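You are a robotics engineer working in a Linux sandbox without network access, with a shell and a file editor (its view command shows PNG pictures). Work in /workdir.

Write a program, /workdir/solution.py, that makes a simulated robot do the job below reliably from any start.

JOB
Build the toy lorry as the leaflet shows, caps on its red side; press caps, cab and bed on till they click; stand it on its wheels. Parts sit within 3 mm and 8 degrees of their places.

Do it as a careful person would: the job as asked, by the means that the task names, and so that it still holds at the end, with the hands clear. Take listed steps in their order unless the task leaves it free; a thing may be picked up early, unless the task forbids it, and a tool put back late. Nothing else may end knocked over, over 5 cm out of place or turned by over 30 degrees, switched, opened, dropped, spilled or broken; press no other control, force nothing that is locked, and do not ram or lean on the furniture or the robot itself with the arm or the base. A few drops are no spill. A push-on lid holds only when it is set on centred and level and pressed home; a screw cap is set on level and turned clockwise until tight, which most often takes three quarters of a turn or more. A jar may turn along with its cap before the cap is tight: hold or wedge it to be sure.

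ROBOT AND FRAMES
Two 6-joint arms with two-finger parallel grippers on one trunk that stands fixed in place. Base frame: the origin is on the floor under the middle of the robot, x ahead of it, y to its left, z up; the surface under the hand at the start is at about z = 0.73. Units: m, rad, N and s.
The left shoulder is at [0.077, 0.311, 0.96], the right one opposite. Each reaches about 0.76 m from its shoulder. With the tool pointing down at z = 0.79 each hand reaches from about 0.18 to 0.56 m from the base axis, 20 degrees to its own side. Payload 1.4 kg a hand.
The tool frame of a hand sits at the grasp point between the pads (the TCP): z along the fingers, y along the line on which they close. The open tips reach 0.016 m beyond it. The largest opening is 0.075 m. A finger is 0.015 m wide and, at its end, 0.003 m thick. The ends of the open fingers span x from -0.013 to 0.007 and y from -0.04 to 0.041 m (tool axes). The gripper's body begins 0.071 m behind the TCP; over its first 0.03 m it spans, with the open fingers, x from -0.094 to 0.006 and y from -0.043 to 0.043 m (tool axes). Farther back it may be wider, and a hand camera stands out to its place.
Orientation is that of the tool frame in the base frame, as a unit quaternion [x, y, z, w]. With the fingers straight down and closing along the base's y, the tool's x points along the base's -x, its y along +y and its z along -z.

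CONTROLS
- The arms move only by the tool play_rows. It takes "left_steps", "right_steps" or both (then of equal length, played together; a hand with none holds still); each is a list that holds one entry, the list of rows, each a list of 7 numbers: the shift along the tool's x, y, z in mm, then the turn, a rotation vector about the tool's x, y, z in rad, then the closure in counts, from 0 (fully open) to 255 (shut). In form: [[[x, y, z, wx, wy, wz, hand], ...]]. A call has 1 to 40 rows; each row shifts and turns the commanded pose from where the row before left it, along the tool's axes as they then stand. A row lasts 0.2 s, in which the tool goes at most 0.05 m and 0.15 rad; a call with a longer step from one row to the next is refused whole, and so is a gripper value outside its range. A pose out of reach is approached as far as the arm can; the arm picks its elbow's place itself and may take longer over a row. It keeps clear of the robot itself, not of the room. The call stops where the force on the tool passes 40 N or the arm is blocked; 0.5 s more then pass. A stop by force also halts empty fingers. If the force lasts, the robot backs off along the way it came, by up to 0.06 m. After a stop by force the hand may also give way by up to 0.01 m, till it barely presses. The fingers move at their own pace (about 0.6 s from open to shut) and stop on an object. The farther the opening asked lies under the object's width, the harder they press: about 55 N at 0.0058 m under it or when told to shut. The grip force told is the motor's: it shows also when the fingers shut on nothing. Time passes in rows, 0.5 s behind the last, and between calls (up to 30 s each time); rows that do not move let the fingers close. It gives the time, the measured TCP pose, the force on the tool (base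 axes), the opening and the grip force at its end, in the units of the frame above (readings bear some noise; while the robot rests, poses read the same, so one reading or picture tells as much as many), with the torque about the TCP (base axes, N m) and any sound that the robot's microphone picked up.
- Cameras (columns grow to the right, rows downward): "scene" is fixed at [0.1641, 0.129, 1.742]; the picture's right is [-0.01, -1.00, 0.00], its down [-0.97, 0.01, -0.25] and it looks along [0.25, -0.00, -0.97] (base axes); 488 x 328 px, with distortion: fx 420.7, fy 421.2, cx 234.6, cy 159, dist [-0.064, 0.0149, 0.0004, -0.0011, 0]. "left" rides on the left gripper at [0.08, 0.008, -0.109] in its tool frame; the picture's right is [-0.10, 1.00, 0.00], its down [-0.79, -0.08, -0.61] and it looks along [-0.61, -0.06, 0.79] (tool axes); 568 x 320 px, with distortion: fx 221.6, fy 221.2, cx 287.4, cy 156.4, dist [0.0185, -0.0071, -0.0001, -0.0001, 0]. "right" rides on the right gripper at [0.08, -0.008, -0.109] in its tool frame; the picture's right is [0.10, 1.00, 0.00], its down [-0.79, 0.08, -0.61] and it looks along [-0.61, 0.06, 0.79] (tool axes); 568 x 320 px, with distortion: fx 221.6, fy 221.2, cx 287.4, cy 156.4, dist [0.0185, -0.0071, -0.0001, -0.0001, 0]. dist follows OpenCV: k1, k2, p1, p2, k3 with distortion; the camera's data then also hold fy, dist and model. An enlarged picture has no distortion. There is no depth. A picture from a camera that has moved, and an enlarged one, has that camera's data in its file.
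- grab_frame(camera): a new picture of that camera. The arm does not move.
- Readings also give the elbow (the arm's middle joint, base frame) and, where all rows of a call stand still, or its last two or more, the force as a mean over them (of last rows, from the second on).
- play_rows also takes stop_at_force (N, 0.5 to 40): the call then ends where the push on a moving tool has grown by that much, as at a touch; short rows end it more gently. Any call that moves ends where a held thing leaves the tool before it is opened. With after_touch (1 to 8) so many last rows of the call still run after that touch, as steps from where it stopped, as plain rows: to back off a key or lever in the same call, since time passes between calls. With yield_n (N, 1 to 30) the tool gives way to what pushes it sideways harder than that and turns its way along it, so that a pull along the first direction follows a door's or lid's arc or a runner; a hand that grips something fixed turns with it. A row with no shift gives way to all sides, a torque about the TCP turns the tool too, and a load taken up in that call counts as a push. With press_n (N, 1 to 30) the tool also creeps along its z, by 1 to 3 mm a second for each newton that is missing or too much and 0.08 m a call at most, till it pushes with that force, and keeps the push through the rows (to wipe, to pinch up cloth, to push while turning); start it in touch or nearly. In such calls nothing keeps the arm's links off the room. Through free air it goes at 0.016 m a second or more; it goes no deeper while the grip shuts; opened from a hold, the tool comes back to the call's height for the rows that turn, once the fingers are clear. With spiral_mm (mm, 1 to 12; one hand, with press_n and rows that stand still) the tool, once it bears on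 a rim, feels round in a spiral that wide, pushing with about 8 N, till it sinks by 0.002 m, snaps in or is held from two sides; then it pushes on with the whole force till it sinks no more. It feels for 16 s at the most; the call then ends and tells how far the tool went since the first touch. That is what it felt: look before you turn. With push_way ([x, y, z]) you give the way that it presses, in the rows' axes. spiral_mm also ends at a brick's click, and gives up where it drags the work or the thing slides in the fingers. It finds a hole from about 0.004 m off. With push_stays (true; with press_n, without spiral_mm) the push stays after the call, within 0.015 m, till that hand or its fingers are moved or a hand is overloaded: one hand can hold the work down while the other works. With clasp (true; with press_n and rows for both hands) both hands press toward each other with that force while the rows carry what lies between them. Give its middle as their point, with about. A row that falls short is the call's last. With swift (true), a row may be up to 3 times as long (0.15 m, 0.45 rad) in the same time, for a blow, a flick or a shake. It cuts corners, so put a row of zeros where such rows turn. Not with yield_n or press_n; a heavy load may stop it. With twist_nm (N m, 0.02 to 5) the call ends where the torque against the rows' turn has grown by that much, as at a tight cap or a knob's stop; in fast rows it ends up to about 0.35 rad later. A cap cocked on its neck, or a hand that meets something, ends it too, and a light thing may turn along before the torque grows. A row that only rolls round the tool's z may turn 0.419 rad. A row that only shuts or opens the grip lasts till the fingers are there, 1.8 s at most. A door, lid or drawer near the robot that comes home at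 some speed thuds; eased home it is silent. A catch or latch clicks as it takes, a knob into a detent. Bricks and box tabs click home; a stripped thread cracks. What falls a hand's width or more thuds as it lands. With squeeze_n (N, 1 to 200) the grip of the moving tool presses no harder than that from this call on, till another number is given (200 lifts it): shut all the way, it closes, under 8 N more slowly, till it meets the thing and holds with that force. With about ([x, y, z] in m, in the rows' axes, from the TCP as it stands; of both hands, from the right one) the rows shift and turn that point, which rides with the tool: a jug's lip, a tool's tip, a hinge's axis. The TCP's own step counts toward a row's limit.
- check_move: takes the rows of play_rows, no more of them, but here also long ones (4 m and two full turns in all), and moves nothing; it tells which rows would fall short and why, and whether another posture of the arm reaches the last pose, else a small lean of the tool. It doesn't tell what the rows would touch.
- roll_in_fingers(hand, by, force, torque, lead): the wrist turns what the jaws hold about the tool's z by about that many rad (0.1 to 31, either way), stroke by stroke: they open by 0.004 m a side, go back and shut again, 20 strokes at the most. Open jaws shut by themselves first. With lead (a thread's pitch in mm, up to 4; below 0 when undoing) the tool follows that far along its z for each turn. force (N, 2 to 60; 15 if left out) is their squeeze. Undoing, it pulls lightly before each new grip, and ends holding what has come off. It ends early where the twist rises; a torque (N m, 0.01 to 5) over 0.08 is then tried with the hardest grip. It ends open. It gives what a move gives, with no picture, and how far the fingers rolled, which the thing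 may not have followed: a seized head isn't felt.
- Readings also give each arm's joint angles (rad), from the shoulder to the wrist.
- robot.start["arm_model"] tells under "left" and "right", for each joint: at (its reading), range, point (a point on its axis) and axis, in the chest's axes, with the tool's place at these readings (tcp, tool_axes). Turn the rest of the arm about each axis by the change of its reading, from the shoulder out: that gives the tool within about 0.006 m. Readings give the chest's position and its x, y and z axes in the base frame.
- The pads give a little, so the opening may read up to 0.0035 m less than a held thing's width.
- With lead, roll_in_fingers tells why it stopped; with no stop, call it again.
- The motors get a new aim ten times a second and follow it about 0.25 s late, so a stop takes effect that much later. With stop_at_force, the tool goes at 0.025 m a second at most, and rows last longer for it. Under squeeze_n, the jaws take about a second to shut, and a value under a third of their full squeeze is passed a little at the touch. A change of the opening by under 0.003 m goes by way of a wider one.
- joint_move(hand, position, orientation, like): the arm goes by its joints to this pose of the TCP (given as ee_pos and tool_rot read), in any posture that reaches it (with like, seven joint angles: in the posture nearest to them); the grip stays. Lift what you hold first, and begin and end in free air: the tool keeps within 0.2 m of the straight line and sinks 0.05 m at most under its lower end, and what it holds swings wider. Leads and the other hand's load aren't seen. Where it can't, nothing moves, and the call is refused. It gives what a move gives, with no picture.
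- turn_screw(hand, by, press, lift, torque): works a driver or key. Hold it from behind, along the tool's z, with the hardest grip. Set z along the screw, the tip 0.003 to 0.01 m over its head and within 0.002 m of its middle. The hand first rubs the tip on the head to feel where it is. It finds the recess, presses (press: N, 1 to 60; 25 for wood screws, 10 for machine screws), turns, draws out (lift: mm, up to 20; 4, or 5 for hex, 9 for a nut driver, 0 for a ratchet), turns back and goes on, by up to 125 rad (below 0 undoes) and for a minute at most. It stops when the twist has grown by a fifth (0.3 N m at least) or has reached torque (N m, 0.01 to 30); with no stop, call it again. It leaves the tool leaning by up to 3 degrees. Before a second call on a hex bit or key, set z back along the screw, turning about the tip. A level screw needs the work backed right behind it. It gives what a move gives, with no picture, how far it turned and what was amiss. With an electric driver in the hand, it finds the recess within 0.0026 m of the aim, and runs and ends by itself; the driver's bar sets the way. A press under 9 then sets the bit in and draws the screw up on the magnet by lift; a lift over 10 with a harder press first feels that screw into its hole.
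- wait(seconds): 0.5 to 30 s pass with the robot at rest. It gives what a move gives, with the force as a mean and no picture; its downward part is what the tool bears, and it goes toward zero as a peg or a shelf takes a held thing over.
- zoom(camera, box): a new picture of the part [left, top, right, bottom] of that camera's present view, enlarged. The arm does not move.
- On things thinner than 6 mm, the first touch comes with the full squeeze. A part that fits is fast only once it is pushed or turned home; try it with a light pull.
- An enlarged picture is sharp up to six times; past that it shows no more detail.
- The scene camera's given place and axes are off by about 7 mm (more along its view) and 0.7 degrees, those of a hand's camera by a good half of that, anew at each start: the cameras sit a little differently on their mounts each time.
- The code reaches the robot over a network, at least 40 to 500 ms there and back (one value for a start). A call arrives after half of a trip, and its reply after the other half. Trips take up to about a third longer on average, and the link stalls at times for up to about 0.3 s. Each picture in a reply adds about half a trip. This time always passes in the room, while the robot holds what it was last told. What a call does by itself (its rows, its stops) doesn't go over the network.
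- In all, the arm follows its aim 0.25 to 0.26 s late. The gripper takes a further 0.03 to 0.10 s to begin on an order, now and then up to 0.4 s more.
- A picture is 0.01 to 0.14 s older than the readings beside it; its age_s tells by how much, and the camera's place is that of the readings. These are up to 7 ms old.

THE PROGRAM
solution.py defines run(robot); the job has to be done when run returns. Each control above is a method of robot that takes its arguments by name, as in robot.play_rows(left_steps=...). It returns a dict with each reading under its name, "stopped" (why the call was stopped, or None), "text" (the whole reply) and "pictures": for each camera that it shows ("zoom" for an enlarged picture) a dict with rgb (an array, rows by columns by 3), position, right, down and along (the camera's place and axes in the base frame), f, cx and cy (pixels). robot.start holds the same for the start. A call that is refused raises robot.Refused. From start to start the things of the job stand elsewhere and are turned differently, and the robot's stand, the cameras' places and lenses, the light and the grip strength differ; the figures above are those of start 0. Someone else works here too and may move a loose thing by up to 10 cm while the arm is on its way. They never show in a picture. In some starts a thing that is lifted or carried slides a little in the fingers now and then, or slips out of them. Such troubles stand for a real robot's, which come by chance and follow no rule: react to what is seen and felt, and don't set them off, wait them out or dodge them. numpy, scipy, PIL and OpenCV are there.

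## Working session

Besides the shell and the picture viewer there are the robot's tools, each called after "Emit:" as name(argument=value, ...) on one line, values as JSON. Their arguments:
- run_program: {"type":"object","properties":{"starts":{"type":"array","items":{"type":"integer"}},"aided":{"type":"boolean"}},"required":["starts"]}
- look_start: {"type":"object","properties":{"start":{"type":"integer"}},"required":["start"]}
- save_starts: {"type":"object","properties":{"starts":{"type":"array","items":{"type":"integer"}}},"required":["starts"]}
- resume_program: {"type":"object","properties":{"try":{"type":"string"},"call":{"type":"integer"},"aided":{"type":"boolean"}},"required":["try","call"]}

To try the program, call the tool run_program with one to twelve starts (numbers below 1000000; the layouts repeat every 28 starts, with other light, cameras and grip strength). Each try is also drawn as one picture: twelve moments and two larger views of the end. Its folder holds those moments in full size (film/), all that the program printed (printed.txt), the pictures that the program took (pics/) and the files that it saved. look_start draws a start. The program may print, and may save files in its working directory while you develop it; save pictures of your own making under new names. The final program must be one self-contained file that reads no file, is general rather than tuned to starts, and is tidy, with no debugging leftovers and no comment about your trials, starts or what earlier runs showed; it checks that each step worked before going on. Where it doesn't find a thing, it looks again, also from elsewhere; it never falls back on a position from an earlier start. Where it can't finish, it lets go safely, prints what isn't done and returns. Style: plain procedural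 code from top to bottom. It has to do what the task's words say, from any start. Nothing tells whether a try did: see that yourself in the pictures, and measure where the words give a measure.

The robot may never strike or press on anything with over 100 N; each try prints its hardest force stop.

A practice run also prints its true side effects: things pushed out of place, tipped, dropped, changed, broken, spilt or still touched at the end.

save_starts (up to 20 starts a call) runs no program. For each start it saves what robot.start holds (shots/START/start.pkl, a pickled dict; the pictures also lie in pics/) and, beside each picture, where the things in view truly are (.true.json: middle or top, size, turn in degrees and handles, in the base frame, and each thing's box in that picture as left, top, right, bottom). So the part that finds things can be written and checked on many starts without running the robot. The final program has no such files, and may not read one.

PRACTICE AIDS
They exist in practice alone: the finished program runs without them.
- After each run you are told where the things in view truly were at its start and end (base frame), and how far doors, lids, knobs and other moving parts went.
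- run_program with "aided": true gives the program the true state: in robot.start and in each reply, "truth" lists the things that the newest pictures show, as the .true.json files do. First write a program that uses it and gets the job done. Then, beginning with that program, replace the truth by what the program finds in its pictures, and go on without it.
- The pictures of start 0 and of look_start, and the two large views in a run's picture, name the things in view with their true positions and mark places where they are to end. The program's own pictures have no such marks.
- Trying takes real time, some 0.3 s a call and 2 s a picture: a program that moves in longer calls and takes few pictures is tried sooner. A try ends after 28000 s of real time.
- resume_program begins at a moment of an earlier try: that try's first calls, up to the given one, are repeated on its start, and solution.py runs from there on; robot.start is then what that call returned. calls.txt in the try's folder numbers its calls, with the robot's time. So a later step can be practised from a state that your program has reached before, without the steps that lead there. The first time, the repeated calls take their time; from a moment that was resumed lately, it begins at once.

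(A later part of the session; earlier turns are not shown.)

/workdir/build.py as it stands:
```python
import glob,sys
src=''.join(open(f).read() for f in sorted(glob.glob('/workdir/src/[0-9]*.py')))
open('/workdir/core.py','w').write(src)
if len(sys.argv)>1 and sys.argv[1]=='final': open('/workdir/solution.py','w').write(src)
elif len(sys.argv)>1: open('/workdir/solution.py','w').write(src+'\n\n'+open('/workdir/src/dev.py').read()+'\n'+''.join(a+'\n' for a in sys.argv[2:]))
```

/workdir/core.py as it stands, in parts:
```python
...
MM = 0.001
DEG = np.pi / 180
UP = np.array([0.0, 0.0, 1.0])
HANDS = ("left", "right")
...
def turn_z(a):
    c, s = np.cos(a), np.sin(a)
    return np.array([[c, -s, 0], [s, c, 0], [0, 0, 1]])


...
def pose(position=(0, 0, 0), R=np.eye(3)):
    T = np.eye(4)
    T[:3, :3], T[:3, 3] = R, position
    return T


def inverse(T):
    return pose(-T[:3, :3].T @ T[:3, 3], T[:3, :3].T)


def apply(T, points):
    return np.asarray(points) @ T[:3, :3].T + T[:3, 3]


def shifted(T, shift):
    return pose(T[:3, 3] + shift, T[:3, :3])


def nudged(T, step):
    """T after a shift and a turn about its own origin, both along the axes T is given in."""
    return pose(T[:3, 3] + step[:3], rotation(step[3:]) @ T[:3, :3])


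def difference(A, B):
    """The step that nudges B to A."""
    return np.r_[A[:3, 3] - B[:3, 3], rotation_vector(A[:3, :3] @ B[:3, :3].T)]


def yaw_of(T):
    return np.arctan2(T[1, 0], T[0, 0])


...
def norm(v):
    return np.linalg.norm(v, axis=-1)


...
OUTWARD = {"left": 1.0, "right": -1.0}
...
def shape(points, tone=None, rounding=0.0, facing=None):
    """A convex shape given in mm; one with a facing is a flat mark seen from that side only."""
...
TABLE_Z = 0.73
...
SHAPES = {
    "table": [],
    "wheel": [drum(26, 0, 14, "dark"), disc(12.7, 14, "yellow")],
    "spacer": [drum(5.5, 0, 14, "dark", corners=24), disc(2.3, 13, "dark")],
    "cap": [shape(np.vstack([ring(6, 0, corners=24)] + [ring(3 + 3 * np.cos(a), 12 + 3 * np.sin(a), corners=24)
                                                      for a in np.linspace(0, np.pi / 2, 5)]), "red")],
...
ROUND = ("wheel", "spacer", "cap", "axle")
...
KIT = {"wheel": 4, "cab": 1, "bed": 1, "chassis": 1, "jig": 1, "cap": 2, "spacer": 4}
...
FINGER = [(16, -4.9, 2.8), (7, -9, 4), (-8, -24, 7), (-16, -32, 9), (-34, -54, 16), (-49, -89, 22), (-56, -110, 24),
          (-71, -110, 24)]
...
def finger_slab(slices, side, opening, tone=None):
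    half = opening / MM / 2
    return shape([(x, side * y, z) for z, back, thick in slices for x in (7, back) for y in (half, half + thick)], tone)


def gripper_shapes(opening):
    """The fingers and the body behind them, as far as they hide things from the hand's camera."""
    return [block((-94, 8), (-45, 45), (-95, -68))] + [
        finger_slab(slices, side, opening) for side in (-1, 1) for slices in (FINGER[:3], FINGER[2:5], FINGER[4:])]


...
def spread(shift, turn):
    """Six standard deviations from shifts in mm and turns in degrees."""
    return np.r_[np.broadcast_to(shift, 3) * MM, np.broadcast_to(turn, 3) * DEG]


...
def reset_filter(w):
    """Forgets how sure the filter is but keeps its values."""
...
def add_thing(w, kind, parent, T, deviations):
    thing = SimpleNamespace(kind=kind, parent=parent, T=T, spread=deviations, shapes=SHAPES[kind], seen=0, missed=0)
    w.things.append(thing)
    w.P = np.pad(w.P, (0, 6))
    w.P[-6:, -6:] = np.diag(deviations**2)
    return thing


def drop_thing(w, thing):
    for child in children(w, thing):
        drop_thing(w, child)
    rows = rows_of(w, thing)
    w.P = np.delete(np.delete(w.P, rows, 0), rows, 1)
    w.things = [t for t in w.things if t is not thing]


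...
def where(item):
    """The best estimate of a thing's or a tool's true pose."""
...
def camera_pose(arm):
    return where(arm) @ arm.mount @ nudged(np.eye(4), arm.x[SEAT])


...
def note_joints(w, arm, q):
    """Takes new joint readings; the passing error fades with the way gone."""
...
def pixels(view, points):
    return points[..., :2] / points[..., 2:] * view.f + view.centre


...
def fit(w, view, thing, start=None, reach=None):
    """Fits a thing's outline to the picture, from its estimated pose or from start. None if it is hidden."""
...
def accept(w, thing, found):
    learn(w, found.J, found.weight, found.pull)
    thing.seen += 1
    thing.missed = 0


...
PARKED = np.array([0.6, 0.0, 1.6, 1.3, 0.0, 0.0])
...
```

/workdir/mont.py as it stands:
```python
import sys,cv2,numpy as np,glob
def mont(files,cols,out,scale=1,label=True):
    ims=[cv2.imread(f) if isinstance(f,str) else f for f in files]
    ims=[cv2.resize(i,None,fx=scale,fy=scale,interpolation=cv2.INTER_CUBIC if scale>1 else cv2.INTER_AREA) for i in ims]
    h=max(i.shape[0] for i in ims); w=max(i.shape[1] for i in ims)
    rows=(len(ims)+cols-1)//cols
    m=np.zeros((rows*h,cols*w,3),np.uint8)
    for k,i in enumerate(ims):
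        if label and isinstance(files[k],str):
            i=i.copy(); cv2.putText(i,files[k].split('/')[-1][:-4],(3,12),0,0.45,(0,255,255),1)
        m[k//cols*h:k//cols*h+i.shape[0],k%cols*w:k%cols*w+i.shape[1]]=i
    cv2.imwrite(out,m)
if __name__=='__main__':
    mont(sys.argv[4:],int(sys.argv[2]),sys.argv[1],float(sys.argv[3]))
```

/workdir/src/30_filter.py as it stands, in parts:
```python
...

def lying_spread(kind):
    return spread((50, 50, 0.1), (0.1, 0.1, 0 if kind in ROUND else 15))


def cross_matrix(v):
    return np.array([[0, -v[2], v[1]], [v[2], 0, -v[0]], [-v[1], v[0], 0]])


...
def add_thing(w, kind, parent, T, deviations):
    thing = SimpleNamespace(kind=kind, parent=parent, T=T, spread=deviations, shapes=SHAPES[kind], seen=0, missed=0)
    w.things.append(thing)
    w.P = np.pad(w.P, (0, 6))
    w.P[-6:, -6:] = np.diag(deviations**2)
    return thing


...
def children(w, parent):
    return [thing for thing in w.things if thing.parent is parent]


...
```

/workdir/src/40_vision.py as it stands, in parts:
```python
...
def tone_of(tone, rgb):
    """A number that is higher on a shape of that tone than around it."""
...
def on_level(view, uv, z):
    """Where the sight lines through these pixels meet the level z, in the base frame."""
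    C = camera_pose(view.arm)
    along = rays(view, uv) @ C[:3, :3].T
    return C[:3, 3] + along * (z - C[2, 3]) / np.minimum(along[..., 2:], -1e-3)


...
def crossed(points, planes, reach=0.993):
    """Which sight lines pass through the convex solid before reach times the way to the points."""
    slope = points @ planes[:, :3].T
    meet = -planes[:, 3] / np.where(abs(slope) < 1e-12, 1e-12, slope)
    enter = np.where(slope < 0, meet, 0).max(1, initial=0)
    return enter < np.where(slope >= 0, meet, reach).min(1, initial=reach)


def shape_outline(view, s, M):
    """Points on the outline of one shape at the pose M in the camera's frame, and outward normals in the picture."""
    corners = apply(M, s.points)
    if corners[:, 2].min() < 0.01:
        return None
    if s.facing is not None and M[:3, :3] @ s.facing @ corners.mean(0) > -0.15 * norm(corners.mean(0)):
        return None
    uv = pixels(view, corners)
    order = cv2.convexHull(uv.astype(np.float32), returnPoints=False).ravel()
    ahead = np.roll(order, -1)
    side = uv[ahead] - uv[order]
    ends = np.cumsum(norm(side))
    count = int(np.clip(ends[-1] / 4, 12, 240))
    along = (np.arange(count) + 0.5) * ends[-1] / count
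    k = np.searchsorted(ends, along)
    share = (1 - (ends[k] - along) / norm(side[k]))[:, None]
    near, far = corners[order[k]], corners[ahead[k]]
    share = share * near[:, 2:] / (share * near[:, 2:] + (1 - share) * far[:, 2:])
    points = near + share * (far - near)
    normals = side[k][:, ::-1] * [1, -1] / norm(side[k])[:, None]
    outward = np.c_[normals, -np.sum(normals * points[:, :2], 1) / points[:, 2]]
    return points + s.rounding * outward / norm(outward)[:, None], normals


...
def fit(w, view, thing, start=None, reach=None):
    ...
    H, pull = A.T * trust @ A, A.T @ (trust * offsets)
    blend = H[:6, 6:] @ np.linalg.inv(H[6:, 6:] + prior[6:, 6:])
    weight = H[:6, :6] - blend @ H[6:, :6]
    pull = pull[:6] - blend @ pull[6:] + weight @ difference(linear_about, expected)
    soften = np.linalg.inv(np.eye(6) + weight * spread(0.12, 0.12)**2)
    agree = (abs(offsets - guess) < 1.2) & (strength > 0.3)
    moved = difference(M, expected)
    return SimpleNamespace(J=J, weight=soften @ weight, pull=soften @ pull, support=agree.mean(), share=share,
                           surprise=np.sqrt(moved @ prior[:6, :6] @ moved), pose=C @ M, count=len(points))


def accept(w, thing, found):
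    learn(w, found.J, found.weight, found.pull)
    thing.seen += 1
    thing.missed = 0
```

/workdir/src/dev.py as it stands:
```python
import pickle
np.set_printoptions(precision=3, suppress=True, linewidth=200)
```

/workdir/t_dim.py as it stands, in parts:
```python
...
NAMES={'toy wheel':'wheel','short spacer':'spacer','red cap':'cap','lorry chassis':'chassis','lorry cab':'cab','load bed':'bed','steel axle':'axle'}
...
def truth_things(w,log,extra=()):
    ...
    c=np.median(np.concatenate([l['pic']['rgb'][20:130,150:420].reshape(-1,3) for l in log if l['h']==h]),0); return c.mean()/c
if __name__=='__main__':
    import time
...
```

Emit:
run_program(starts=[1,2,3,5,6,7,8,10,11,13])

```text
start 1: the program ran to its end; ended at 38 s after 35 calls; force stops 0; side effects: none; picture: runs/013_start1/film.png
truly, at the start (base frame, m): lorry chassis middle [0.284, -0.062, 0.742], turned -48.0 degrees; steel axle middle [0.45, 0.165, 0.799], turned -90.0 degrees; toy wheel middle [0.323, 0.34, 0.737], turned 83.0 degrees; short spacer middle [0.338, 0.277, 0.737], turned 94.0 degrees; toy wheel middle [0.267, 0.232, 0.737], turned 114.0 degrees; short spacer middle [0.417, 0.281, 0.737], turned 154.0 degrees; steel axle middle [0.45, 0.055, 0.799], turned -90.0 degrees; toy wheel middle [0.394, 0.112, 0.737], turned 17.0 degrees; short spacer middle [0.175, 0.348, 0.737], turned -147.0 degrees; toy wheel middle [0.487, 0.466, 0.737], turned 55.0 degrees; red cap middle [0.28, 0.162, 0.737], turned 40.0 degrees; red cap middle [0.361, -0.299, 0.737], turned -85.0 degrees; lorry cab middle [0.465, -0.188, 0.755], turned -94.0 degrees; load bed middle [0.227, -0.318, 0.744], turned -22.0 degrees
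truly, at the end (base frame, m): lorry chassis middle [0.284, -0.062, 0.742], turned -48.0 degrees; steel axle middle [0.45, 0.165, 0.799], turned -90.0 degrees; toy wheel middle [0.323, 0.34, 0.737], turned 83.0 degrees; short spacer middle [0.338, 0.277, 0.737], turned 94.0 degrees; toy wheel middle [0.267, 0.232, 0.737], turned 114.0 degrees; short spacer middle [0.417, 0.281, 0.737], turned 154.0 degrees; steel axle middle [0.45, 0.055, 0.799], turned -90.0 degrees; toy wheel middle [0.394, 0.112, 0.737], turned 17.0 degrees; short spacer middle [0.175, 0.348, 0.737], turned -147.0 degrees; toy wheel middle [0.487, 0.466, 0.737], turned 55.0 degrees; red cap middle [0.28, 0.162, 0.737], turned 40.0 degrees; red cap middle [0.361, -0.299, 0.737], turned -85.0 degrees; lorry cab middle [0.465, -0.188, 0.755], turned -94.0 degrees; load bed middle [0.227, -0.318, 0.744], turned -22.0 degrees

start 2: the program ran to its end; ended at 39 s after 35 calls; force stops 0; side effects: none; picture: runs/013_start2/film.png
truly, at the start (base frame, m): lorry chassis middle [0.425, -0.039, 0.742], turned -76.0 degrees; steel axle middle [0.55, -0.035, 0.799], turned -90.0 degrees; toy wheel middle [0.577, 0.224, 0.737], turned -127.0 degrees; short spacer middle [0.427, -0.243, 0.737], turned -91.0 degrees; toy wheel middle [0.408, 0.193, 0.737], turned -35.0 degrees; short spacer middle [0.491, -0.156, 0.737], turned 32.0 degrees; steel axle middle [0.55, -0.145, 0.799], turned -90.0 degrees; toy wheel middle [0.549, 0.137, 0.737], turned -84.0 degrees; short spacer middle [0.478, 0.115, 0.737], turned 76.0 degrees; toy wheel middle [0.315, -0.115, 0.737], turned -97.0 degrees; short spacer middle [0.501, 0.013, 0.737], turned -62.0 degrees; red cap middle [0.51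, -0.268, 0.737], turned 10.0 degrees; red cap middle [0.458, -0.23, 0.737], turned 124.0 degrees; lorry cab middle [0.308, -0.221, 0.755], turned -127.0 degrees; load bed middle [0.596, -0.271, 0.744], turned -54.0 degrees
truly, at the end (base frame, m): lorry chassis middle [0.425, -0.039, 0.742], turned -76.0 degrees; steel axle middle [0.55, -0.035, 0.799], turned -90.0 degrees; toy wheel middle [0.577, 0.224, 0.737], turned -127.0 degrees; short spacer middle [0.427, -0.243, 0.737], turned -91.0 degrees; toy wheel middle [0.408, 0.193, 0.737], turned -35.0 degrees; short spacer middle [0.491, -0.156, 0.737], turned 32.0 degrees; steel axle middle [0.55, -0.145, 0.799], turned -90.0 degrees; toy wheel middle [0.549, 0.137, 0.737], turned -84.0 degrees; short spacer middle [0.478, 0.115, 0.737], turned 76.0 degrees; toy wheel middle [0.315, -0.115, 0.737], turned -97.0 degrees; short spacer middle [0.501, 0.013, 0.737], turned -62.0 degrees; red cap middle [0.51, -0.268, 0.737], turned 10.0 degrees; red cap middle [0.458, -0.23, 0.737], turned 124.0 degrees; lorry cab middle [0.308, -0.221, 0.755], turned -127.0 degrees; load bed middle [0.596, -0.271, 0.744], turned -54.0 degrees

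start 3: the program ran to its end; ended at 40 s after 35 calls; force stops 0; side effects: none; picture: runs/013_start3/film.png
truly, at the start (base frame, m): lorry chassis middle [0.364, 0.114, 0.742], turned 80.0 degrees; steel axle middle [0.55, 0.065, 0.799], turned -90.0 degrees; toy wheel middle [0.657, 0.396, 0.737], turned -11.0 degrees; short spacer middle [0.536, 0.226, 0.737], turned 141.0 degrees; toy wheel middle [0.311, -0.018, 0.737], turned 6.0 degrees; short spacer middle [0.369, 0.44, 0.737], turned -149.0 degrees; steel axle middle [0.55, -0.045, 0.799], turned -90.0 degrees; toy wheel middle [0.496, 0.064, 0.737], turned 166.0 degrees; short spacer middle [0.546, 0.18, 0.737], turned -169.0 degrees; toy wheel middle [0.613, 0.036, 0.737], turned 61.0 degrees; short spacer middle [0.506, 0.141, 0.737], turned 81.0 degrees; red cap middle [0.44, -0.013, 0.737], turned -97.0 degrees; red cap middle [0.431, -0.094, 0.737], turned 154.0 degrees; lorry cab middle [0.59, -0.324, 0.755], turned -8.0 degrees; load bed middle [0.426, -0.182, 0.744], turned 117.0 degrees
truly, at the end (base frame, m): lorry chassis middle [0.364, 0.114, 0.742], turned 80.0 degrees; steel axle middle [0.55, 0.065, 0.799], turned -90.0 degrees; toy wheel middle [0.657, 0.396, 0.737], turned -11.0 degrees; short spacer middle [0.536, 0.226, 0.737], turned 141.0 degrees; toy wheel middle [0.311, -0.018, 0.737], turned 6.0 degrees; short spacer middle [0.369, 0.44, 0.737], turned -149.0 degrees; steel axle middle [0.55, -0.045, 0.799], turned -90.0 degrees; toy wheel middle [0.496, 0.064, 0.737], turned 166.0 degrees; short spacer middle [0.546, 0.18, 0.737], turned -169.0 degrees; toy wheel middle [0.613, 0.036, 0.737], turned 61.0 degrees; short spacer middle [0.506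, 0.141, 0.737], turned 81.0 degrees; red cap middle [0.44, -0.013, 0.737], turned -97.0 degrees; red cap middle [0.431, -0.094, 0.737], turned 154.0 degrees; lorry cab middle [0.59, -0.324, 0.755], turned -8.0 degrees; load bed middle [0.426, -0.182, 0.744], turned 117.0 degrees

start 5: the program ran to its end; ended at 43 s after 35 calls; force stops 0; side effects: none; picture: runs/013_start5/film.png
truly, at the start (base frame, m): lorry chassis middle [0.372, 0.005, 0.742], turned 65.0 degrees; steel axle middle [0.5, 0.015, 0.799], turned -90.0 degrees; toy wheel middle [0.435, 0.399, 0.737], turned 13.0 degrees; short spacer middle [0.416, -0.113, 0.737], turned 157.0 degrees; toy wheel middle [0.54, 0.239, 0.737], turned 167.0 degrees; short spacer middle [0.423, -0.214, 0.737], turned 119.0 degrees; steel axle middle [0.5, -0.095, 0.799], turned -90.0 degrees; toy wheel middle [0.449, 0.297, 0.737], turned 172.0 degrees; toy wheel middle [0.365, 0.231, 0.737], turned 24.0 degrees; short spacer middle [0.575, 0.012, 0.737], turned -98.0 degrees; red cap middle [0.407, -0.294, 0.737], turned -151.0 degrees; red cap middle [0.501, -0.199, 0.737], turned -24.0 degrees; lorry cab middle [0.338, -0.211, 0.755], turned -152.0 degrees; load bed middle [0.412, -0.359, 0.744], turned 176.0 degrees
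truly, at the end (base frame, m): lorry chassis middle [0.372, 0.005, 0.742], turned 65.0 degrees; steel axle middle [0.5, 0.015, 0.799], turned -90.0 degrees; toy wheel middle [0.435, 0.399, 0.737], turned 13.0 degrees; short spacer middle [0.416, -0.113, 0.737], turned 157.0 degrees; toy wheel middle [0.54, 0.239, 0.737], turned 167.0 degrees; short spacer middle [0.423, -0.214, 0.737], turned 119.0 degrees; steel axle middle [0.5, -0.095, 0.799], turned -90.0 degrees; toy wheel middle [0.449, 0.297, 0.737], turned 172.0 degrees; toy wheel middle [0.365, 0.231, 0.737], turned 24.0 degrees; short spacer middle [0.575, 0.012, 0.737], turned -98.0 degrees; red cap middle [0.407, -0.294, 0.737], turned -151.0 degrees; red cap middle [0.501, -0.199, 0.737], turned -24.0 degrees; lorry cab middle [0.338, -0.211, 0.755], turned -152.0 degrees; load bed middle [0.412, -0.359, 0.744], turned 176.0 degrees

start 6: the program ran to its end; ended at 42 s after 35 calls; force stops 0; side effects: none; picture: runs/013_start6/film.png
truly, at the start (base frame, m): lorry chassis middle [0.393, 0.073, 0.742], turned 66.0 degrees; steel axle middle [0.5, 0.065, 0.799], turned -90.0 degrees; toy wheel middle [0.393, 0.368, 0.737], turned 92.0 degrees; short spacer middle [0.419, -0.072, 0.737], turned -29.0 degrees; toy wheel middle [0.302, 0.295, 0.737], turned 48.0 degrees; steel axle middle [0.5, -0.045, 0.799], turned -90.0 degrees; toy wheel middle [0.288, 0.083, 0.737], turned -176.0 degrees; short spacer middle [0.28, -0.027, 0.737], turned -140.0 degrees; toy wheel middle [0.53, 0.278, 0.737], turned -2.0 degrees; short spacer middle [0.397, 0.2, 0.737], turned 19.0 degrees; red cap middle [0.407, -0.363, 0.737], turned -89.0 degrees; red cap middle [0.378, -0.056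, 0.737], turned -92.0 degrees; lorry cab middle [0.288, -0.321, 0.755], turned 169.0 degrees; load bed middle [0.318, -0.116, 0.744], turned 83.0 degrees; leaflet middle [0.738, 0.125, 0.863], turned -92.0 degrees
truly, at the end (base frame, m): lorry chassis middle [0.393, 0.073, 0.742], turned 66.0 degrees; steel axle middle [0.5, 0.065, 0.799], turned -90.0 degrees; toy wheel middle [0.393, 0.368, 0.737], turned 92.0 degrees; short spacer middle [0.419, -0.072, 0.737], turned -29.0 degrees; toy wheel middle [0.302, 0.295, 0.737], turned 48.0 degrees; steel axle middle [0.5, -0.045, 0.799], turned -90.0 degrees; toy wheel middle [0.288, 0.083, 0.737], turned -176.0 degrees; short spacer middle [0.28, -0.027, 0.737], turned -140.0 degrees; toy wheel middle [0.53, 0.278, 0.737], turned -2.0 degrees; short spacer middle [0.397, 0.2, 0.737], turned 19.0 degrees; red cap middle [0.407, -0.363, 0.737], turned -89.0 degrees; red cap middle [0.378, -0.056, 0.737], turned -92.0 degrees; lorry cab middle [0.288, -0.321, 0.755], turned 169.0 degrees; load bed middle [0.318, -0.116, 0.744], turned 83.0 degrees

start 7: the program ran to its end; ended at 45 s after 35 calls; force stops 0; side effects: none; picture: runs/013_start7/film.png
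truly, at the start (base frame, m): lorry chassis middle [0.431, 0.031, 0.742], turned 137.0 degrees; steel axle middle [0.484, 0.152, 0.799], turned -45.0 degrees; toy wheel middle [0.426, 0.131, 0.737], turned 131.0 degrees; short spacer middle [0.381, 0.171, 0.737], turned -170.0 degrees; toy wheel middle [0.241, 0.26, 0.737], turned -115.0 degrees; short spacer middle [0.485, 0.273, 0.737], turned -135.0 degrees; steel axle middle [0.562, 0.074, 0.799], turned -45.0 degrees; toy wheel middle [0.358, 0.239, 0.737], turned -122.0 degrees; short spacer middle [0.547, 0.203, 0.737], turned 132.0 degrees; toy wheel middle [0.325, -0.015, 0.737], turned 7.0 degrees; short spacer middle [0.257, 0.193, 0.737], turned -79.0 degrees; red cap middle [0.685, 0.023, 0.737], turned -33.0 degrees; red cap middle [0.508, -0.164, 0.737], turned 90.0 degrees; lorry cab middle [0.408, -0.086, 0.755], turned -141.0 degrees; load bed middle [0.617, -0.05, 0.744], turned 94.0 degrees; small enamel tin middle [0.318, 0.728, 0.766], turned -45.0 degrees
truly, at the end (base frame, m): lorry chassis middle [0.431, 0.031, 0.742], turned 137.0 degrees; toy wheel middle [0.426, 0.131, 0.737], turned 131.0 degrees; short spacer middle [0.381, 0.171, 0.737], turned -170.0 degrees; toy wheel middle [0.241, 0.26, 0.737], turned -115.0 degrees; steel axle middle [0.562, 0.074, 0.799], turned -45.0 degrees; toy wheel middle [0.358, 0.239, 0.737], turned -122.0 degrees; short spacer middle [0.547, 0.203, 0.737], turned 132.0 degrees; toy wheel middle [0.325, -0.015, 0.737], turned 7.0 degrees; short spacer middle [0.257, 0.193, 0.737], turned -79.0 degrees; red cap middle [0.685, 0.023, 0.737], turned -33.0 degrees; red cap middle [0.508, -0.164, 0.737], turned 90.0 degrees; lorry cab middle [0.408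, -0.086, 0.755], turned -141.0 degrees; load bed middle [0.617, -0.05, 0.744], turned 94.0 degrees; small enamel tin middle [0.318, 0.728, 0.766], turned -45.0 degrees; leaflet middle [0.656, 0.31, 0.863], turned -49.0 degrees

start 8: the program ran to its end; ended at 43 s after 35 calls; force stops 0; side effects: none; picture: runs/013_start8/film.png
truly, at the start (base frame, m): lorry chassis middle [0.499, -0.071, 0.742], turned -164.0 degrees; steel axle middle [0.65, 0.065, 0.799], turned -90.0 degrees; toy wheel middle [0.583, 0.233, 0.737], turned 107.0 degrees; short spacer middle [0.416, 0.414, 0.737], turned 90.0 degrees; toy wheel middle [0.726, 0.086, 0.737], turned -104.0 degrees; short spacer middle [0.46, 0.24, 0.737], turned -13.0 degrees; steel axle middle [0.65, -0.045, 0.799], turned -90.0 degrees; toy wheel middle [0.471, 0.093, 0.737], turned 16.0 degrees; short spacer middle [0.51, 0.182, 0.737], turned 107.0 degrees; toy wheel middle [0.46, 0.309, 0.737], turned -50.0 degrees; short spacer middle [0.599, 0.161, 0.737], turned -140.0 degrees; red cap middle [0.413, 0.066, 0.737], turned 79.0 degrees; red cap middle [0.583, -0.171, 0.737], turned -178.0 degrees; lorry cab middle [0.44, -0.457, 0.755], turned -149.0 degrees; load bed middle [0.519, -0.28, 0.744], turned 21.0 degrees
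truly, at the end (base frame, m): lorry chassis middle [0.499, -0.071, 0.742], turned -164.0 degrees; steel axle middle [0.65, 0.065, 0.799], turned -90.0 degrees; toy wheel middle [0.583, 0.233, 0.737], turned 107.0 degrees; short spacer middle [0.416, 0.414, 0.737], turned 90.0 degrees; toy wheel middle [0.726, 0.086, 0.737], turned -104.0 degrees; short spacer middle [0.46, 0.24, 0.737], turned -13.0 degrees; steel axle middle [0.65, -0.045, 0.799], turned -90.0 degrees; toy wheel middle [0.471, 0.093, 0.737], turned 16.0 degrees; short spacer middle [0.51, 0.182, 0.737], turned 107.0 degrees; toy wheel middle [0.46, 0.309, 0.737], turned -50.0 degrees; short spacer middle [0.599, 0.161, 0.737], turned -140.0 degrees; red cap middle [0.413, 0.066, 0.737], turned 79.0 degrees; red cap middle [0.583, -0.171, 0.737], turned -178.0 degrees; lorry cab middle [0.44, -0.457, 0.755], turned -149.0 degrees; load bed middle [0.519, -0.28, 0.744], turned 21.0 degrees

start 10: the program ran to its end; ended at 34 s after 35 calls; force stops 0; side effects: none; picture: runs/013_start10/film.png
truly, at the start (base frame, m): lorry chassis middle [0.374, -0.06, 0.742], turned 109.0 degrees; steel axle middle [0.55, -0.035, 0.799], turned -90.0 degrees; toy wheel middle [0.615, 0.076, 0.737], turned 51.0 degrees; short spacer middle [0.457, -0.051, 0.737], turned -58.0 degrees; toy wheel middle [0.624, -0.182, 0.737], turned -121.0 degrees; short spacer middle [0.442, 0.239, 0.737], turned 30.0 degrees; steel axle middle [0.55, -0.145, 0.799], turned -90.0 degrees; toy wheel middle [0.6, 0.309, 0.737], turned -115.0 degrees; short spacer middle [0.486, -0.011, 0.737], turned 126.0 degrees; toy wheel middle [0.351, 0.285, 0.737], turned 151.0 degrees; short spacer middle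 [0.41, 0.145, 0.737], turned -104.0 degrees; red cap middle [0.492, -0.165, 0.737], turned 149.0 degrees; red cap middle [0.507, -0.385, 0.737], turned 12.0 degrees; lorry cab middle [0.444, -0.263, 0.755], turned 150.0 degrees; load bed middle [0.322, -0.463, 0.744], turned -77.0 degrees
truly, at the end (base frame, m): lorry chassis middle [0.374, -0.06, 0.742], turned 109.0 degrees; steel axle middle [0.55, -0.035, 0.799], turned -90.0 degrees; toy wheel middle [0.615, 0.076, 0.737], turned 51.0 degrees; short spacer middle [0.457, -0.051, 0.737], turned -58.0 degrees; toy wheel middle [0.624, -0.182, 0.737], turned -121.0 degrees; short spacer middle [0.442, 0.239, 0.737], turned 30.0 degrees; steel axle middle [0.55, -0.145, 0.799], turned -90.0 degrees; toy wheel middle [0.6, 0.309, 0.737], turned -115.0 degrees; toy wheel middle [0.351, 0.285, 0.737], turned 151.0 degrees; short spacer middle [0.41, 0.145, 0.737], turned -104.0 degrees; red cap middle [0.492, -0.165, 0.737], turned 149.0 degrees; red cap middle [0.507, -0.385, 0.737], turned 12.0 degrees; lorry cab middle [0.444, -0.263, 0.755], turned 150.0 degrees; load bed middle [0.322, -0.463, 0.744], turned -77.0 degrees

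start 11: the program ran to its end; ended at 36 s after 35 calls; force stops 0; side effects: none; picture: runs/013_start11/film.png
truly, at the start (base frame, m): lorry chassis middle [0.375, 0.002, 0.742], turned 58.0 degrees; steel axle middle [0.555, 0.081, 0.799], turned -45.0 degrees; toy wheel middle [0.511, -0.23, 0.737], turned -128.0 degrees; short spacer middle [0.548, 0.162, 0.737], turned 88.0 degrees; toy wheel middle [0.213, 0.19, 0.737], turned -145.0 degrees; steel axle middle [0.633, 0.004, 0.799], turned -45.0 degrees; toy wheel middle [0.406, -0.121, 0.737], turned -105.0 degrees; short spacer middle [0.456, 0.124, 0.737], turned 170.0 degrees; toy wheel middle [0.337, 0.134, 0.737], turned 64.0 degrees; short spacer middle [0.369, 0.333, 0.737], turned 176.0 degrees; red cap middle [0.697, -0.33, 0.737], turned 163.0 degrees; red cap middle [0.629, -0.099, 0.737], turned -18.0 degrees; lorry cab middle [0.508, -0.025, 0.755], turned -22.0 degrees; load bed middle [0.775, -0.241, 0.744], turned 60.0 degrees
truly, at the end (base frame, m): lorry chassis middle [0.375, 0.002, 0.742], turned 58.0 degrees; steel axle middle [0.555, 0.081, 0.799], turned -45.0 degrees; toy wheel middle [0.511, -0.23, 0.737], turned -128.0 degrees; short spacer middle [0.548, 0.162, 0.737], turned 88.0 degrees; toy wheel middle [0.213, 0.19, 0.737], turned -145.0 degrees; steel axle middle [0.633, 0.004, 0.799], turned -45.0 degrees; toy wheel middle [0.406, -0.121, 0.737], turned -105.0 degrees; short spacer middle [0.456, 0.124, 0.737], turned 170.0 degrees; toy wheel middle [0.337, 0.134, 0.737], turned 64.0 degrees; short spacer middle [0.369, 0.333, 0.737], turned 176.0 degrees; red cap middle [0.697, -0.33, 0.737], turned 163.0 degrees; red cap middle [0.629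, -0.099, 0.737], turned -18.0 degrees; lorry cab middle [0.508, -0.025, 0.755], turned -22.0 degrees; load bed middle [0.775, -0.241, 0.744], turned 60.0 degrees; small enamel tin middle [0.389, 0.658, 0.766], turned -45.0 degrees

start 13: the program ran to its end; ended at 37 s after 35 calls; force stops 0; side effects: none; picture: runs/013_start13/film.png
truly, at the start (base frame, m): lorry chassis middle [0.492, 0.143, 0.742], turned -132.0 degrees; steel axle middle [0.45, -0.035, 0.799], turned -90.0 degrees; toy wheel middle [0.37, 0.238, 0.737], turned -11.0 degrees; short spacer middle [0.623, 0.23, 0.737], turned 90.0 degrees; toy wheel middle [0.304, -0.035, 0.737], turned -104.0 degrees; short spacer middle [0.318, 0.339, 0.737], turned -167.0 degrees; steel axle middle [0.45, -0.145, 0.799], turned -90.0 degrees; toy wheel middle [0.201, 0.007, 0.737], turned -176.0 degrees; short spacer middle [0.285, -0.099, 0.737], turned -148.0 degrees; toy wheel middle [0.361, 0.124, 0.737], turned -132.0 degrees; short spacer middle [0.411, 0.018, 0.737], turned -177.0 degrees; red cap middle [0.367, -0.349, 0.737], turned 73.0 degrees; red cap middle [0.359, -0.13, 0.737], turned 50.0 degrees; lorry cab middle [0.304, -0.233, 0.755], turned -62.0 degrees; load bed middle [0.51, -0.361, 0.744], turned 151.0 degrees; leaflet middle [0.693, -0.036, 0.863], turned -94.0 degrees
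truly, at the end (base frame, m): lorry chassis middle [0.492, 0.143, 0.742], turned -132.0 degrees; steel axle middle [0.45, -0.035, 0.799], turned -90.0 degrees; toy wheel middle [0.37, 0.238, 0.737], turned -11.0 degrees; short spacer middle [0.623, 0.23, 0.737], turned 90.0 degrees; toy wheel middle [0.304, -0.035, 0.737], turned -104.0 degrees; short spacer middle [0.318, 0.339, 0.737], turned -167.0 degrees; steel axle middle [0.45, -0.145, 0.799], turned -90.0 degrees; toy wheel middle [0.201, 0.007, 0.737], turned -176.0 degrees; short spacer middle [0.285, -0.099, 0.737], turned -148.0 degrees; toy wheel middle [0.361, 0.124, 0.737], turned -132.0 degrees; short spacer middle [0.411, 0.018, 0.737], turned -177.0 degrees; red cap middle [0.367, -0.349, 0.737], turned 73.0 degrees; red cap middle [0.359, -0.13, 0.737], turned 50.0 degrees; lorry cab middle [0.304, -0.233, 0.755], turned -62.0 degrees; load bed middle [0.51, -0.361, 0.744], turned 151.0 degrees
```

```bash
cd /workdir && cat >> src/60_looking.py <<'E'


def balance_colours(view):
    """Most of a view from above is grey: the table, the hand and the robot's stand."""
    rgb = view.rgb.reshape(-1, 3) + 1
    level = rgb.mean(1, keepdims=True)
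    gains = 1 / np.median((rgb / level)[level[:, 0] > np.median(level)], 0)
    view.arm.gains = view.arm.gains * gains
    view.rgb *= gains


def best_fit(w, view, thing, starts, reach=None):
    """The best of the fits from several starting poses, fitted once more."""
    fits = [found for found in (fit(w, view, thing, start, reach) for start in starts) if found]
    return fit(w, view, thing, max(fits, key=lambda found: found.support).pose, 4) if fits else None


def find_fingertips(w, view):
    """Learns from a view of the open fingers how the camera sits on the hand."""
    tips = add_thing(w, "fingertips", view.arm, np.eye(4), spread(0.3, 0.2))
    tips.shapes = [finger_slab(slices, side, view.opening, tone)
                   for side in (-1, 1) for slices, tone in ((FINGER[:3], "dark"), (FINGER[2:5], None))]
    along = camera_pose(view.arm)[:3, 2]
    found = best_fit(w, view, tips, [shifted(where(tips), depth * MM * along) for depth in range(-21, 22, 7)], 45)
    good = found is not None and found.support > 0.7
    if good:
        accept(w, tips, found)
    drop_thing(w, tips)
    return good
E
sed -i 's/    "table": \[\],/    "table": [],\n    "fingertips": [],/' src/20_shapes.py; python3 build.py
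cat > t_off.py <<'E'
from core import *
import core,pickle,sys,json,glob,time
from mont import mont
from t_dim import draw,NAMES
np.set_printoptions(precision=3,suppress=True,linewidth=200)
STARTS=[0,1,2,3,5,6,7,8,10,11,13]
def load(s):
    log=pickle.load(open(glob.glob(f'runs/01[23]_start{s}/log.pkl')[0],'rb'))
    w=SimpleNamespace(things=[],arms={},P=np.zeros((48,48)))
    for k,h in enumerate(HANDS):
        w.arms[h]=SimpleNamespace(kind='arm',hand=h,x=np.zeros(24),rows=np.arange(24)+24*k,q=PARKED*[OUTWARD[h],1,1,1,1,1],mount=[l for l in log if l['h']==h][0]['mount'],gains=np.ones(3),opening=0.0)
    reset_filter(w); w.table=add_thing(w,'table',None,pose((0,0,.73)),spread(0,0)); add_thing(w,'stand',None,np.eye(4),spread(0,0))
    views=[];tips=[]
    for h in HANDS:
        L=[l for l in log if l['h']==h]; arm=w.arms[h]
        mk=lambda l:SimpleNamespace(arm=arm,q=l['q'],rgb=(l['rgb']*arm.gains).astype(np.float32),f=l['f'],centre=l['centre'],opening=l['opening'])
        balance_colours(mk(L[1])); tips.append(mk(L[0])); views+=[mk(l) for l in L[1:]]
    return w,tips,views
def truth(s):
    T={}
    for f in glob.glob(f'shots/{s}/pics/*.true.json'):
        for t in json.load(open(f))['things']: T[tuple(t['centre'])]=t
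    return list(T.values())
E
cat > t_col.py <<'E'
from t_off import *
from t_dim import truth_things
stats={}
for s in STARTS:
    w,tips,views=load(s)
    ok=[find_fingertips(w,v) for v in tips]
    truth_things(w,[dict(truth=truth(s))])
    order=['wheel','bed','cab','chassis','jig','cap','spacer','axle']
    col={k:[] for k in order+['table']}
    for v in views:
        note_joints(w,v.arm,v.q); C=camera_pose(v.arm)
        for t in sorted(w.things[2:],key=lambda t:order.index(t.kind))[:-2]:
            f=fit(w,v,t)
            if f is None or f.share<.8: continue
            f=fit(w,v,t,f.pose,5)
            if f is None or f.support<.7 or f.surprise>5: continue
            accept(w,t,f)
            M=inverse(camera_pose(v.arm))@where(t); m=np.zeros(v.rgb.shape[:2],np.uint8)
            cv2.fillConvexPoly(m,cv2.convexHull(np.rint(pixels(v,apply(M,t.shapes[0].points))).astype(np.int32)),1)
            inner=cv2.erode(m,np.ones((3,3)))>0; outer=(cv2.dilate(m,np.ones((15,15)))>0)&(cv2.dilate(m,np.ones((7,7)))==0)
            if t.kind=='wheel':
                m2=m*0; cv2.fillConvexPoly(m2,cv2.convexHull(np.rint(pixels(v,apply(M,t.shapes[1].points))).astype(np.int32)),1); inner&=cv2.dilate(m2,np.ones((5,5)))==0
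            bg=np.median(v.rgb[outer].mean(1)); col[t.kind].append(np.c_[v.rgb[inner],np.full(inner.sum(),bg)]); col['table'].append(np.c_[v.rgb[outer],np.full(outer.sum(),bg)])
    out=''
    for k in ['table','chassis','jig','bed','cab','cap','spacer','wheel']:
        if not col[k]: continue
        c=np.concatenate(col[k]); r,g,b,bg=c.T
        F=np.c_[(r-g)/(r+g+20),(g-b)/(g+b+20),(r+g+b)/3/bg]
        stats.setdefault(k,[]).append(np.percentile(F,[10,50,90],axis=0).T)
    print(s,ok,[a.gains.round(2) for a in w.arms.values()],np.median(np.concatenate(col['table'])[:,3]).round())
for k,v in stats.items():
    v=np.array(v); print(k,' | '.join('%s %.2f [%.2f..%.2f] %.2f'%(n,v[:,i,0].min(),v[:,i,1].min(),v[:,i,1].max(),v[:,i,2].max()) for i,n in enumerate(('rg','gb','L'))))
E
time python3 t_col.py
```

```text
0 [np.True_, np.True_] [array([0.98, 0.99, 1.03]), array([0.92, 1.01, 1.09])] 107.0
1 [np.True_, np.True_] [array([0.93, 0.99, 1.1 ]), array([0.94, 0.99, 1.09])] 84.0
2 [np.True_, np.True_] [array([0.97, 0.98, 1.05]), array([1.  , 0.97, 1.03])] 121.0
3 [np.True_, np.True_] [array([1.03, 0.99, 0.99]), array([0.99, 0.98, 1.04])] 111.0
5 [np.True_, np.True_] [array([0.98, 0.98, 1.05]), array([1.  , 0.97, 1.02])] 110.0
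6 [np.True_, np.True_] [array([1.02, 0.98, 1.01]), array([0.98, 0.99, 1.03])] 121.0
7 [np.True_, np.False_] [array([0.98, 0.98, 1.05]), array([0.98, 0.98, 1.05])] 131.0
8 [np.True_, np.True_] [array([0.95, 1.  , 1.06]), array([1.07, 0.98, 0.97])] 137.0
10 [np.True_, np.True_] [array([0.93, 0.96, 1.13]), array([0.91, 0.98, 1.14])] 101.0
11 [np.True_, np.True_] [array([0.94, 0.98, 1.09]), array([0.87, 1.02, 1.16])] 123.0
13 [np.True_, np.True_] [array([0.93, 0.99, 1.08]), array([0.93, 0.99, 1.08])] 114.0
table rg -0.03 [-0.02..0.00] 0.02 | gb -0.03 [-0.02..0.00] 0.03 | L 0.69 [1.00..1.00] 1.16
chassis rg 0.07 [0.08..0.11] 0.18 | gb 0.11 [0.16..0.20] 0.22 | L 0.44 [1.06..1.18] 1.70
jig rg 0.06 [0.10..0.13] 0.16 | gb 0.04 [0.07..0.13] 0.16 | L 0.31 [0.53..0.70] 0.81
bed rg 0.06 [0.08..0.12] 0.17 | gb 0.35 [0.51..0.62] 0.78 | L 0.29 [0.48..0.92] 1.31
cab rg -0.29 [-0.26..-0.18] -0.05 | gb -0.26 [-0.23..-0.18] -0.07 | L 0.30 [0.57..0.95] 1.11
cap rg 0.25 [0.37..0.43] 0.48 | gb -0.04 [-0.02..0.01] 0.04 | L 0.36 [0.57..0.91] 1.21
spacer rg -0.06 [-0.01..0.00] 0.03 | gb -0.03 [-0.00..0.02] 0.09 | L 0.13 [0.31..0.40] 0.63
wheel rg -0.03 [-0.01..0.01] 0.03 | gb -0.02 [-0.01..0.02] 0.07 | L 0.24 [0.52..0.56] 0.64
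real	0m49.156s
user	0m51.184s
sys	0m0.347s
```

```bash
cd /workdir && python3 - <<'E'
p='/workdir/src/40_vision.py'; s=open(p).read()
s=s.replace('''    count = int(np.clip(ends[-1] / 4, 12, 240))
''','''    if s.facing is not None and ends[-1] < 30:
        return None
    count = int(np.clip(ends[-1] / 4, 12, 240))
''')
s=s.replace('''surprise=np.sqrt(moved @ prior[:6, :6] @ moved), pose=C @ M, count=len(points))''','''merit=2 * agree.sum() - len(agree), surprise=np.sqrt(moved @ prior[:6, :6] @ moved),
                           pose=C @ M)''')
s=s.replace('''    thing.seen += 1
    thing.missed = 0
''','''    thing.seen, thing.missed = thing.seen + 1, 0
''')
open(p,'w').write(s)
p='/workdir/src/30_filter.py'; s=open(p).read()
a=s.index("def lying_spread"); b=s.index("def cross_matrix")
s=s[:a]+'''def lying_spread(kind, T):
    """How little is known of a thing that rests somewhere near T on the table."""
    return spread((50, 50, 0.1), (0.1, 0.1, 0 if kind in ROUND and abs(T[2, 2]) > 0.9 else 15))


'''+s[b:]
s=s.replace("thing = SimpleNamespace(kind=kind, parent=parent, T=T, spread=deviations, shapes=SHAPES[kind], seen=0, missed=0)","thing = SimpleNamespace(kind=kind, parent=parent, T=T, spread=deviations, shapes=SHAPES[kind],\n                            seen=0, missed=0, direction=0)")
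open(p,'w').write(s)
p='/workdir/src/60_looking.py'; s=open(p).read()
s=s.replace("key=lambda found: found.support","key=lambda found: found.merit")
s+='''

def colour_masks(view):
    rgb = cv2.GaussianBlur(view.rgb, (0, 0), 0.6)
    red, yellow, level = tone_of("red", rgb), tone_of("yellow", rgb), rgb.mean(2)
    around = cv2.medianBlur(np.clip(level, 0, 255).astype(np.uint8), 41)
    wood = (red > 0.045) & (yellow > 0.02) & (yellow < 0.3)
    pale = cv2.blur(yellow - red, (3, 3)) > 0.04
    return {"wheel": yellow > 0.3, "cab": red + yellow < -0.14, "bed": yellow > 0.3, "chassis": wood & pale,
            "jig": wood & ~pale & (red < 0.22), "cap": red > 0.22, "spacer": (level < 0.62 * around) & (red < 0.12)}


def hull_in_picture(view, points):
    return cv2.convexHull(pixels(view, points).astype(np.float32))


def covered_by(view, things):
    """The pixels that these things and the hand itself take up."""
    mask = np.zeros(view.rgb.shape[:2], np.uint8)
    to_camera = inverse(camera_pose(view.arm))
    for T, shapes in [(where(view.arm), gripper_shapes(view.opening))] + [(where(t), t.shapes) for t in things]:
        for points in (apply(to_camera @ T, s.points) for s in shapes):
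            if points[:, 2].min() > 0.005:
                cv2.fillConvexPoly(mask, np.rint(hull_in_picture(view, points)).astype(np.int32), 1)
    return cv2.dilate(mask, np.ones((5, 5))) > 0


def resting(kind, R):
    """The pose on the table, with its middle over the origin, of a part that is turned by R."""
    points = np.vstack([s.points for s in SHAPES[kind] if s.tone]) @ R.T
    return pose(np.r_[-(points.max(0) + points.min(0))[:2] / 2, -points[:, 2].min()], R)


def guesses(view, kind, blob, rests):
    """Poses at which a part of this kind would look like the blob (a convex hull in the picture), best first."""
    to_camera, area = inverse(camera_pose(view.arm)), cv2.contourArea(blob)
    marks = SHAPES[kind][1:2] if kind == "wheel" else [s for s in SHAPES[kind] if s.tone]
    points, found = np.vstack([s.points for s in marks]), []

    def under_middle(hull, level):
        m = cv2.moments(hull)
        return on_level(view, (m["m10"] / m["m00"], m["m01"] / m["m00"]), level) * (1, 1, 0)

    for R in rests:
        rest = shifted(resting(kind, R), TABLE_Z * UP)
        level = apply(rest, points)[:, 2].mean()
        middle = under_middle(blob, level)
        for yaw in [0] if kind in ROUND and abs(R[2, 2]) > 0.9 else np.arange(0, 360, 10) * DEG:
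            T = pose(middle, turn_z(yaw)) @ rest
            if apply(to_camera @ T, points)[:, 2].min() < 0.02:
                break
            hull = hull_in_picture(view, apply(to_camera @ T, points))
            if not 0.3 < area / cv2.contourArea(hull) < 3:
                break
            T = shifted(T, middle - under_middle(hull, level))
            hull = hull_in_picture(view, apply(to_camera @ T, points))
            shared = cv2.intersectConvexConvex(hull, blob)[0]
            found.append((shared / (area + cv2.contourArea(hull) - shared), T))
    return [T for overlap, T in sorted(found, key=lambda guess: -guess[0]) if overlap > 0.5]


def blobs(w, view, mask, farthest):
    """Convex hulls of the patches in the mask that may be something on the open table."""
    to_camera = inverse(camera_pose(view.arm))
    screens = [s.planes @ inverse(to_camera @ where(t)) for t in w.things if t.kind in ("stand", "leaflet")
               for s in t.shapes if s.planes is not None]
    grey = abs(tone_of("wood", view.rgb)) < 0.07
    for contour in cv2.findContours(mask.astype(np.uint8), cv2.RETR_EXTERNAL, cv2.CHAIN_APPROX_SIMPLE)[0]:
        corners = contour.reshape(-1, 1, 2) + np.array([(-0.5, 0), (0.5, 0), (0, -0.5), (0, 0.5)])
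        hull = cv2.convexHull(corners.reshape(-1, 2).astype(np.float32))
        x, y, wide, high = cv2.boundingRect(contour)
        place = on_level(view, [(x + wide / 2, y + high / 2)], TABLE_Z)
        if (cv2.contourArea(hull) > 7 and place[0, 0] > 0.1 and norm(place[0, :2]) < farthest
                and grey[max(y - 8, 0):y + high + 8, max(x - 8, 0):x + wide + 8].mean() > 0.15
                and not any(crossed(apply(to_camera, place), planes)[0] for planes in screens)):
            yield hull


def is_good(found, support=0.65):
    return found is not None and found.support > support and found.surprise < 5


def measure(w, view, thing):
    """Fits a known thing where it should be, and counts it as missed if it isn't there. True if it is."""
    found = fit(w, view, thing)
    if found is None or found.share < 0.3:
        return False
    if not is_good(found):
        found = fit(w, view, thing, found.pose, 5) or found
    if thing.kind in ("cab", "chassis") and thing.parent is w.table:
        turned = turned_round(w, view, thing, found)
        found = turned or found
    if is_good(found):
        accept(w, thing, found)
    elif found.share > 0.8:
        thing.missed += 1
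    return is_good(found)


def turned_round(w, view, thing, found):
    """Weighs which end is the front. If it is the other one, turns the thing round and gives the new fit."""
    half_turn = pose(R=turn_z(np.pi))
    thing.T = thing.T @ half_turn
    other = fit(w, view, thing, found.pose @ half_turn, 5)
    if other and (is_good(found) or is_good(other)):
        thing.direction += found.merit - other.merit
    if thing.direction < 0:
        thing.direction = -thing.direction
        return other
    thing.T = thing.T @ half_turn
    return None


def take_in(w, view, kind, starts, unseen):
    """Fits a part to a blob. It is a known one if that may be; else it is added. Gives the thing, or None."""
    on_table = inverse(where(w.table)) @ starts[0]
    thing = add_thing(w, kind, w.table, on_table, lying_spread(kind, on_table))
    found = best_fit(w, view, thing, starts, 8)
    if not is_good(found, 0.72) or found.share < 0.6:
        drop_thing(w, thing)
        return None
    for known in unseen:
        if known.kind == kind and known.parent is w.table and norm(difference(found.pose, where(known))[:3]) < 0.06:
            drop_thing(w, thing)
            again = fit(w, view, known, pose(found.pose[:3, 3], where(known)[:3, :3]), 8)
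            if is_good(again):
                accept(w, known, again)
                return known
            return take_in(w, view, kind, starts, [other for other in unseen if other is not known])
    thing.T = nudged(thing.T, difference(found.pose, where(thing)) * (thing.spread > 10 * MM))
    found = fit(w, view, thing, found.pose, 4)
    if not is_good(found):
        drop_thing(w, thing)
        return None
    accept(w, thing, found)
    return thing


def notice(w, view, kinds=KIT, farthest=1.0):
    """Measures the known things in a view and takes in the parts that no known thing explains."""
    note_joints(w, view.arm, view.q)
    order = list(KIT) + ["axle"]
    known = sorted((t for t in w.things if t.kind in order), key=lambda t: order.index(t.kind))
    unseen = [thing for thing in known if not measure(w, view, thing)]
    masks = colour_masks(view)
    for kind in kinds:
        present = [t for t in w.things if t.kind in order and not any(t is other for other in unseen)]
        for blob in blobs(w, view, masks[kind] & ~covered_by(view, present), farthest):
            starts = guesses(view, kind, blob, [np.eye(3)])[:4]
            thing = starts and take_in(w, view, kind, starts, unseen)
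            unseen = [other for other in unseen if other is not thing]
'''
open(p,'w').write(s)
E
python3 build.py; cat > t_det.py <<'E'
from t_off import *
def report(w,s):
    T=[t for t in truth(s) if t['name'] in NAMES]
    out=[]
    for t in children(w,w.table):
        if t.kind=='leaflet': out.append('leaflet %s %.0f'%(t.T[:2,3].round(3),yaw_of(t.T)/DEG)); continue
        if t.kind=='jig': c=[dict(centre=np.mean([x['centre'] for x in T if x['name']=='steel axle'],0),yaw=[x for x in T if x['name']=='steel axle'][0]['yaw'])]
        else: c=[x for x in T if NAMES[x['name']]==t.kind]
        b=min(c,key=lambda x:norm(np.array(x['centre'][:2])-t.T[:2,3])); d=norm(np.array(b['centre'][:2])-t.T[:2,3])/MM
        per=180 if t.kind in('bed','jig') else 360
        out.append('%s%d/%d:%s'%(t.kind[:3],t.seen,t.missed,'%.0f'%d if d<30 else str(t.T[:2,3].round(2)))+('' if t.kind in ROUND else '(%.0f°%s)'%((yaw_of(t.T)/DEG-b['yaw']+per/2)%per-per/2,' d%d'%t.direction if t.direction else '')))
    print(s,' '.join(sorted(out)))
if __name__=='__main__':
  for s in [int(a) for a in sys.argv[1:]] or STARTS:
    w,tips,views=load(s); t0=time.time()
    ok=[find_fingertips(w,v) for v in tips]
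    for v in views: notice(w,v,list(KIT)[:5],0.75)
    report(w,s); print('%.0fs'%(time.time()-t0))
E
python3 t_det.py
```

```text
0 bed10/0:10(1°) cab6/0:13(0° d113) cha10/0:10(0° d170) jig7/0:12(1°) whe4/0:14 whe4/0:16 whe5/0:15 whe8/0:11
3s
1 bed5/0:14(1°) cab9/0:16(1° d168) cha5/0:12(1° d73) jig9/0:11(1°) whe5/0:7 whe5/0:7 whe6/0:9 whe8/0:10
3s
2 bed7/0:19(2°) cab5/0:9(3° d102) jig4/3:[ 0.43 -0.03](15°) jig9/0:14(2°) whe6/0:7 whe7/0:11 whe9/0:15 whe9/0:18
4s
3 bed7/0:7(1°) cab5/0:6(0° d89) cha10/0:10(-179° d1) jig7/0:9(0°) whe7/0:8 whe8/0:8 whe8/0:9
2s
5 bed5/0:12(-1°) cab7/0:8(-1° d91) cha8/0:8(-1° d29) jig10/0:11(-1°) whe5/0:11 whe5/0:15 whe7/0:14 whe7/0:14
3s
6 bed6/0:6(1°) cab5/0:10(1° d104) cha10/0:4(1° d26) jig8/0:6(1°) whe5/0:3 whe5/0:5 whe6/0:6 whe8/0:3
3s
7 bed8/0:4(-0°) cab9/0:3(1° d220) cha8/0:4(0° d72) jig9/0:5(0°) whe5/0:7 whe5/0:8 whe7/0:5 whe8/0:5
3s
8 bed4/0:3(0°) cab6/0:4(-0° d92) cha3/0:3(-0° d8) jig8/0:3(-0°) whe10/0:3 whe6/0:4 whe7/0:5
3s
10 bed6/0:9(2°) cab6/0:10(1° d141) cha9/0:11(2° d36) jig9/0:15(1°) whe5/0:22 whe6/0:17 whe8/0:15 whe8/0:18
3s
11 cab8/0:12(-1° d155) cha9/0:9(179° d51) jig7/0:14(-1°) whe4/0:4 whe5/0:14 whe6/0:7 whe7/0:11
3s
13 bed5/0:3(-0°) cab5/0:4(-0° d101) jig4/0:[0.49 0.14](-43°) jig9/0:2(-0°) whe5/0:4 whe6/0:3 whe7/0:3 whe8/0:3
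4s
```

```bash
cd /workdir && cat > t_m.py <<'E'
from t_off import *
ims=[]
for s,ks in ((2,(2,8)),(13,(2,3)),(10,(8,9))):
    w,tips,views=load(s)
    for k in ks:
        v=views[k]; m=colour_masks(v); im=np.clip(v.rgb[:,:,::-1],0,255).astype(np.uint8); o=im//3
        for kk,c in dict(chassis=(0,255,0),jig=(255,0,255),cap=(0,0,255),spacer=(255,255,255),cab=(255,0,0),bed=(0,255,255)).items(): o[m[kk]]=c
        ims+=[im,o]
mont(ims,4,'v/m.png',.8)
E
python3 t_m.py
```

```text
(no output)
```

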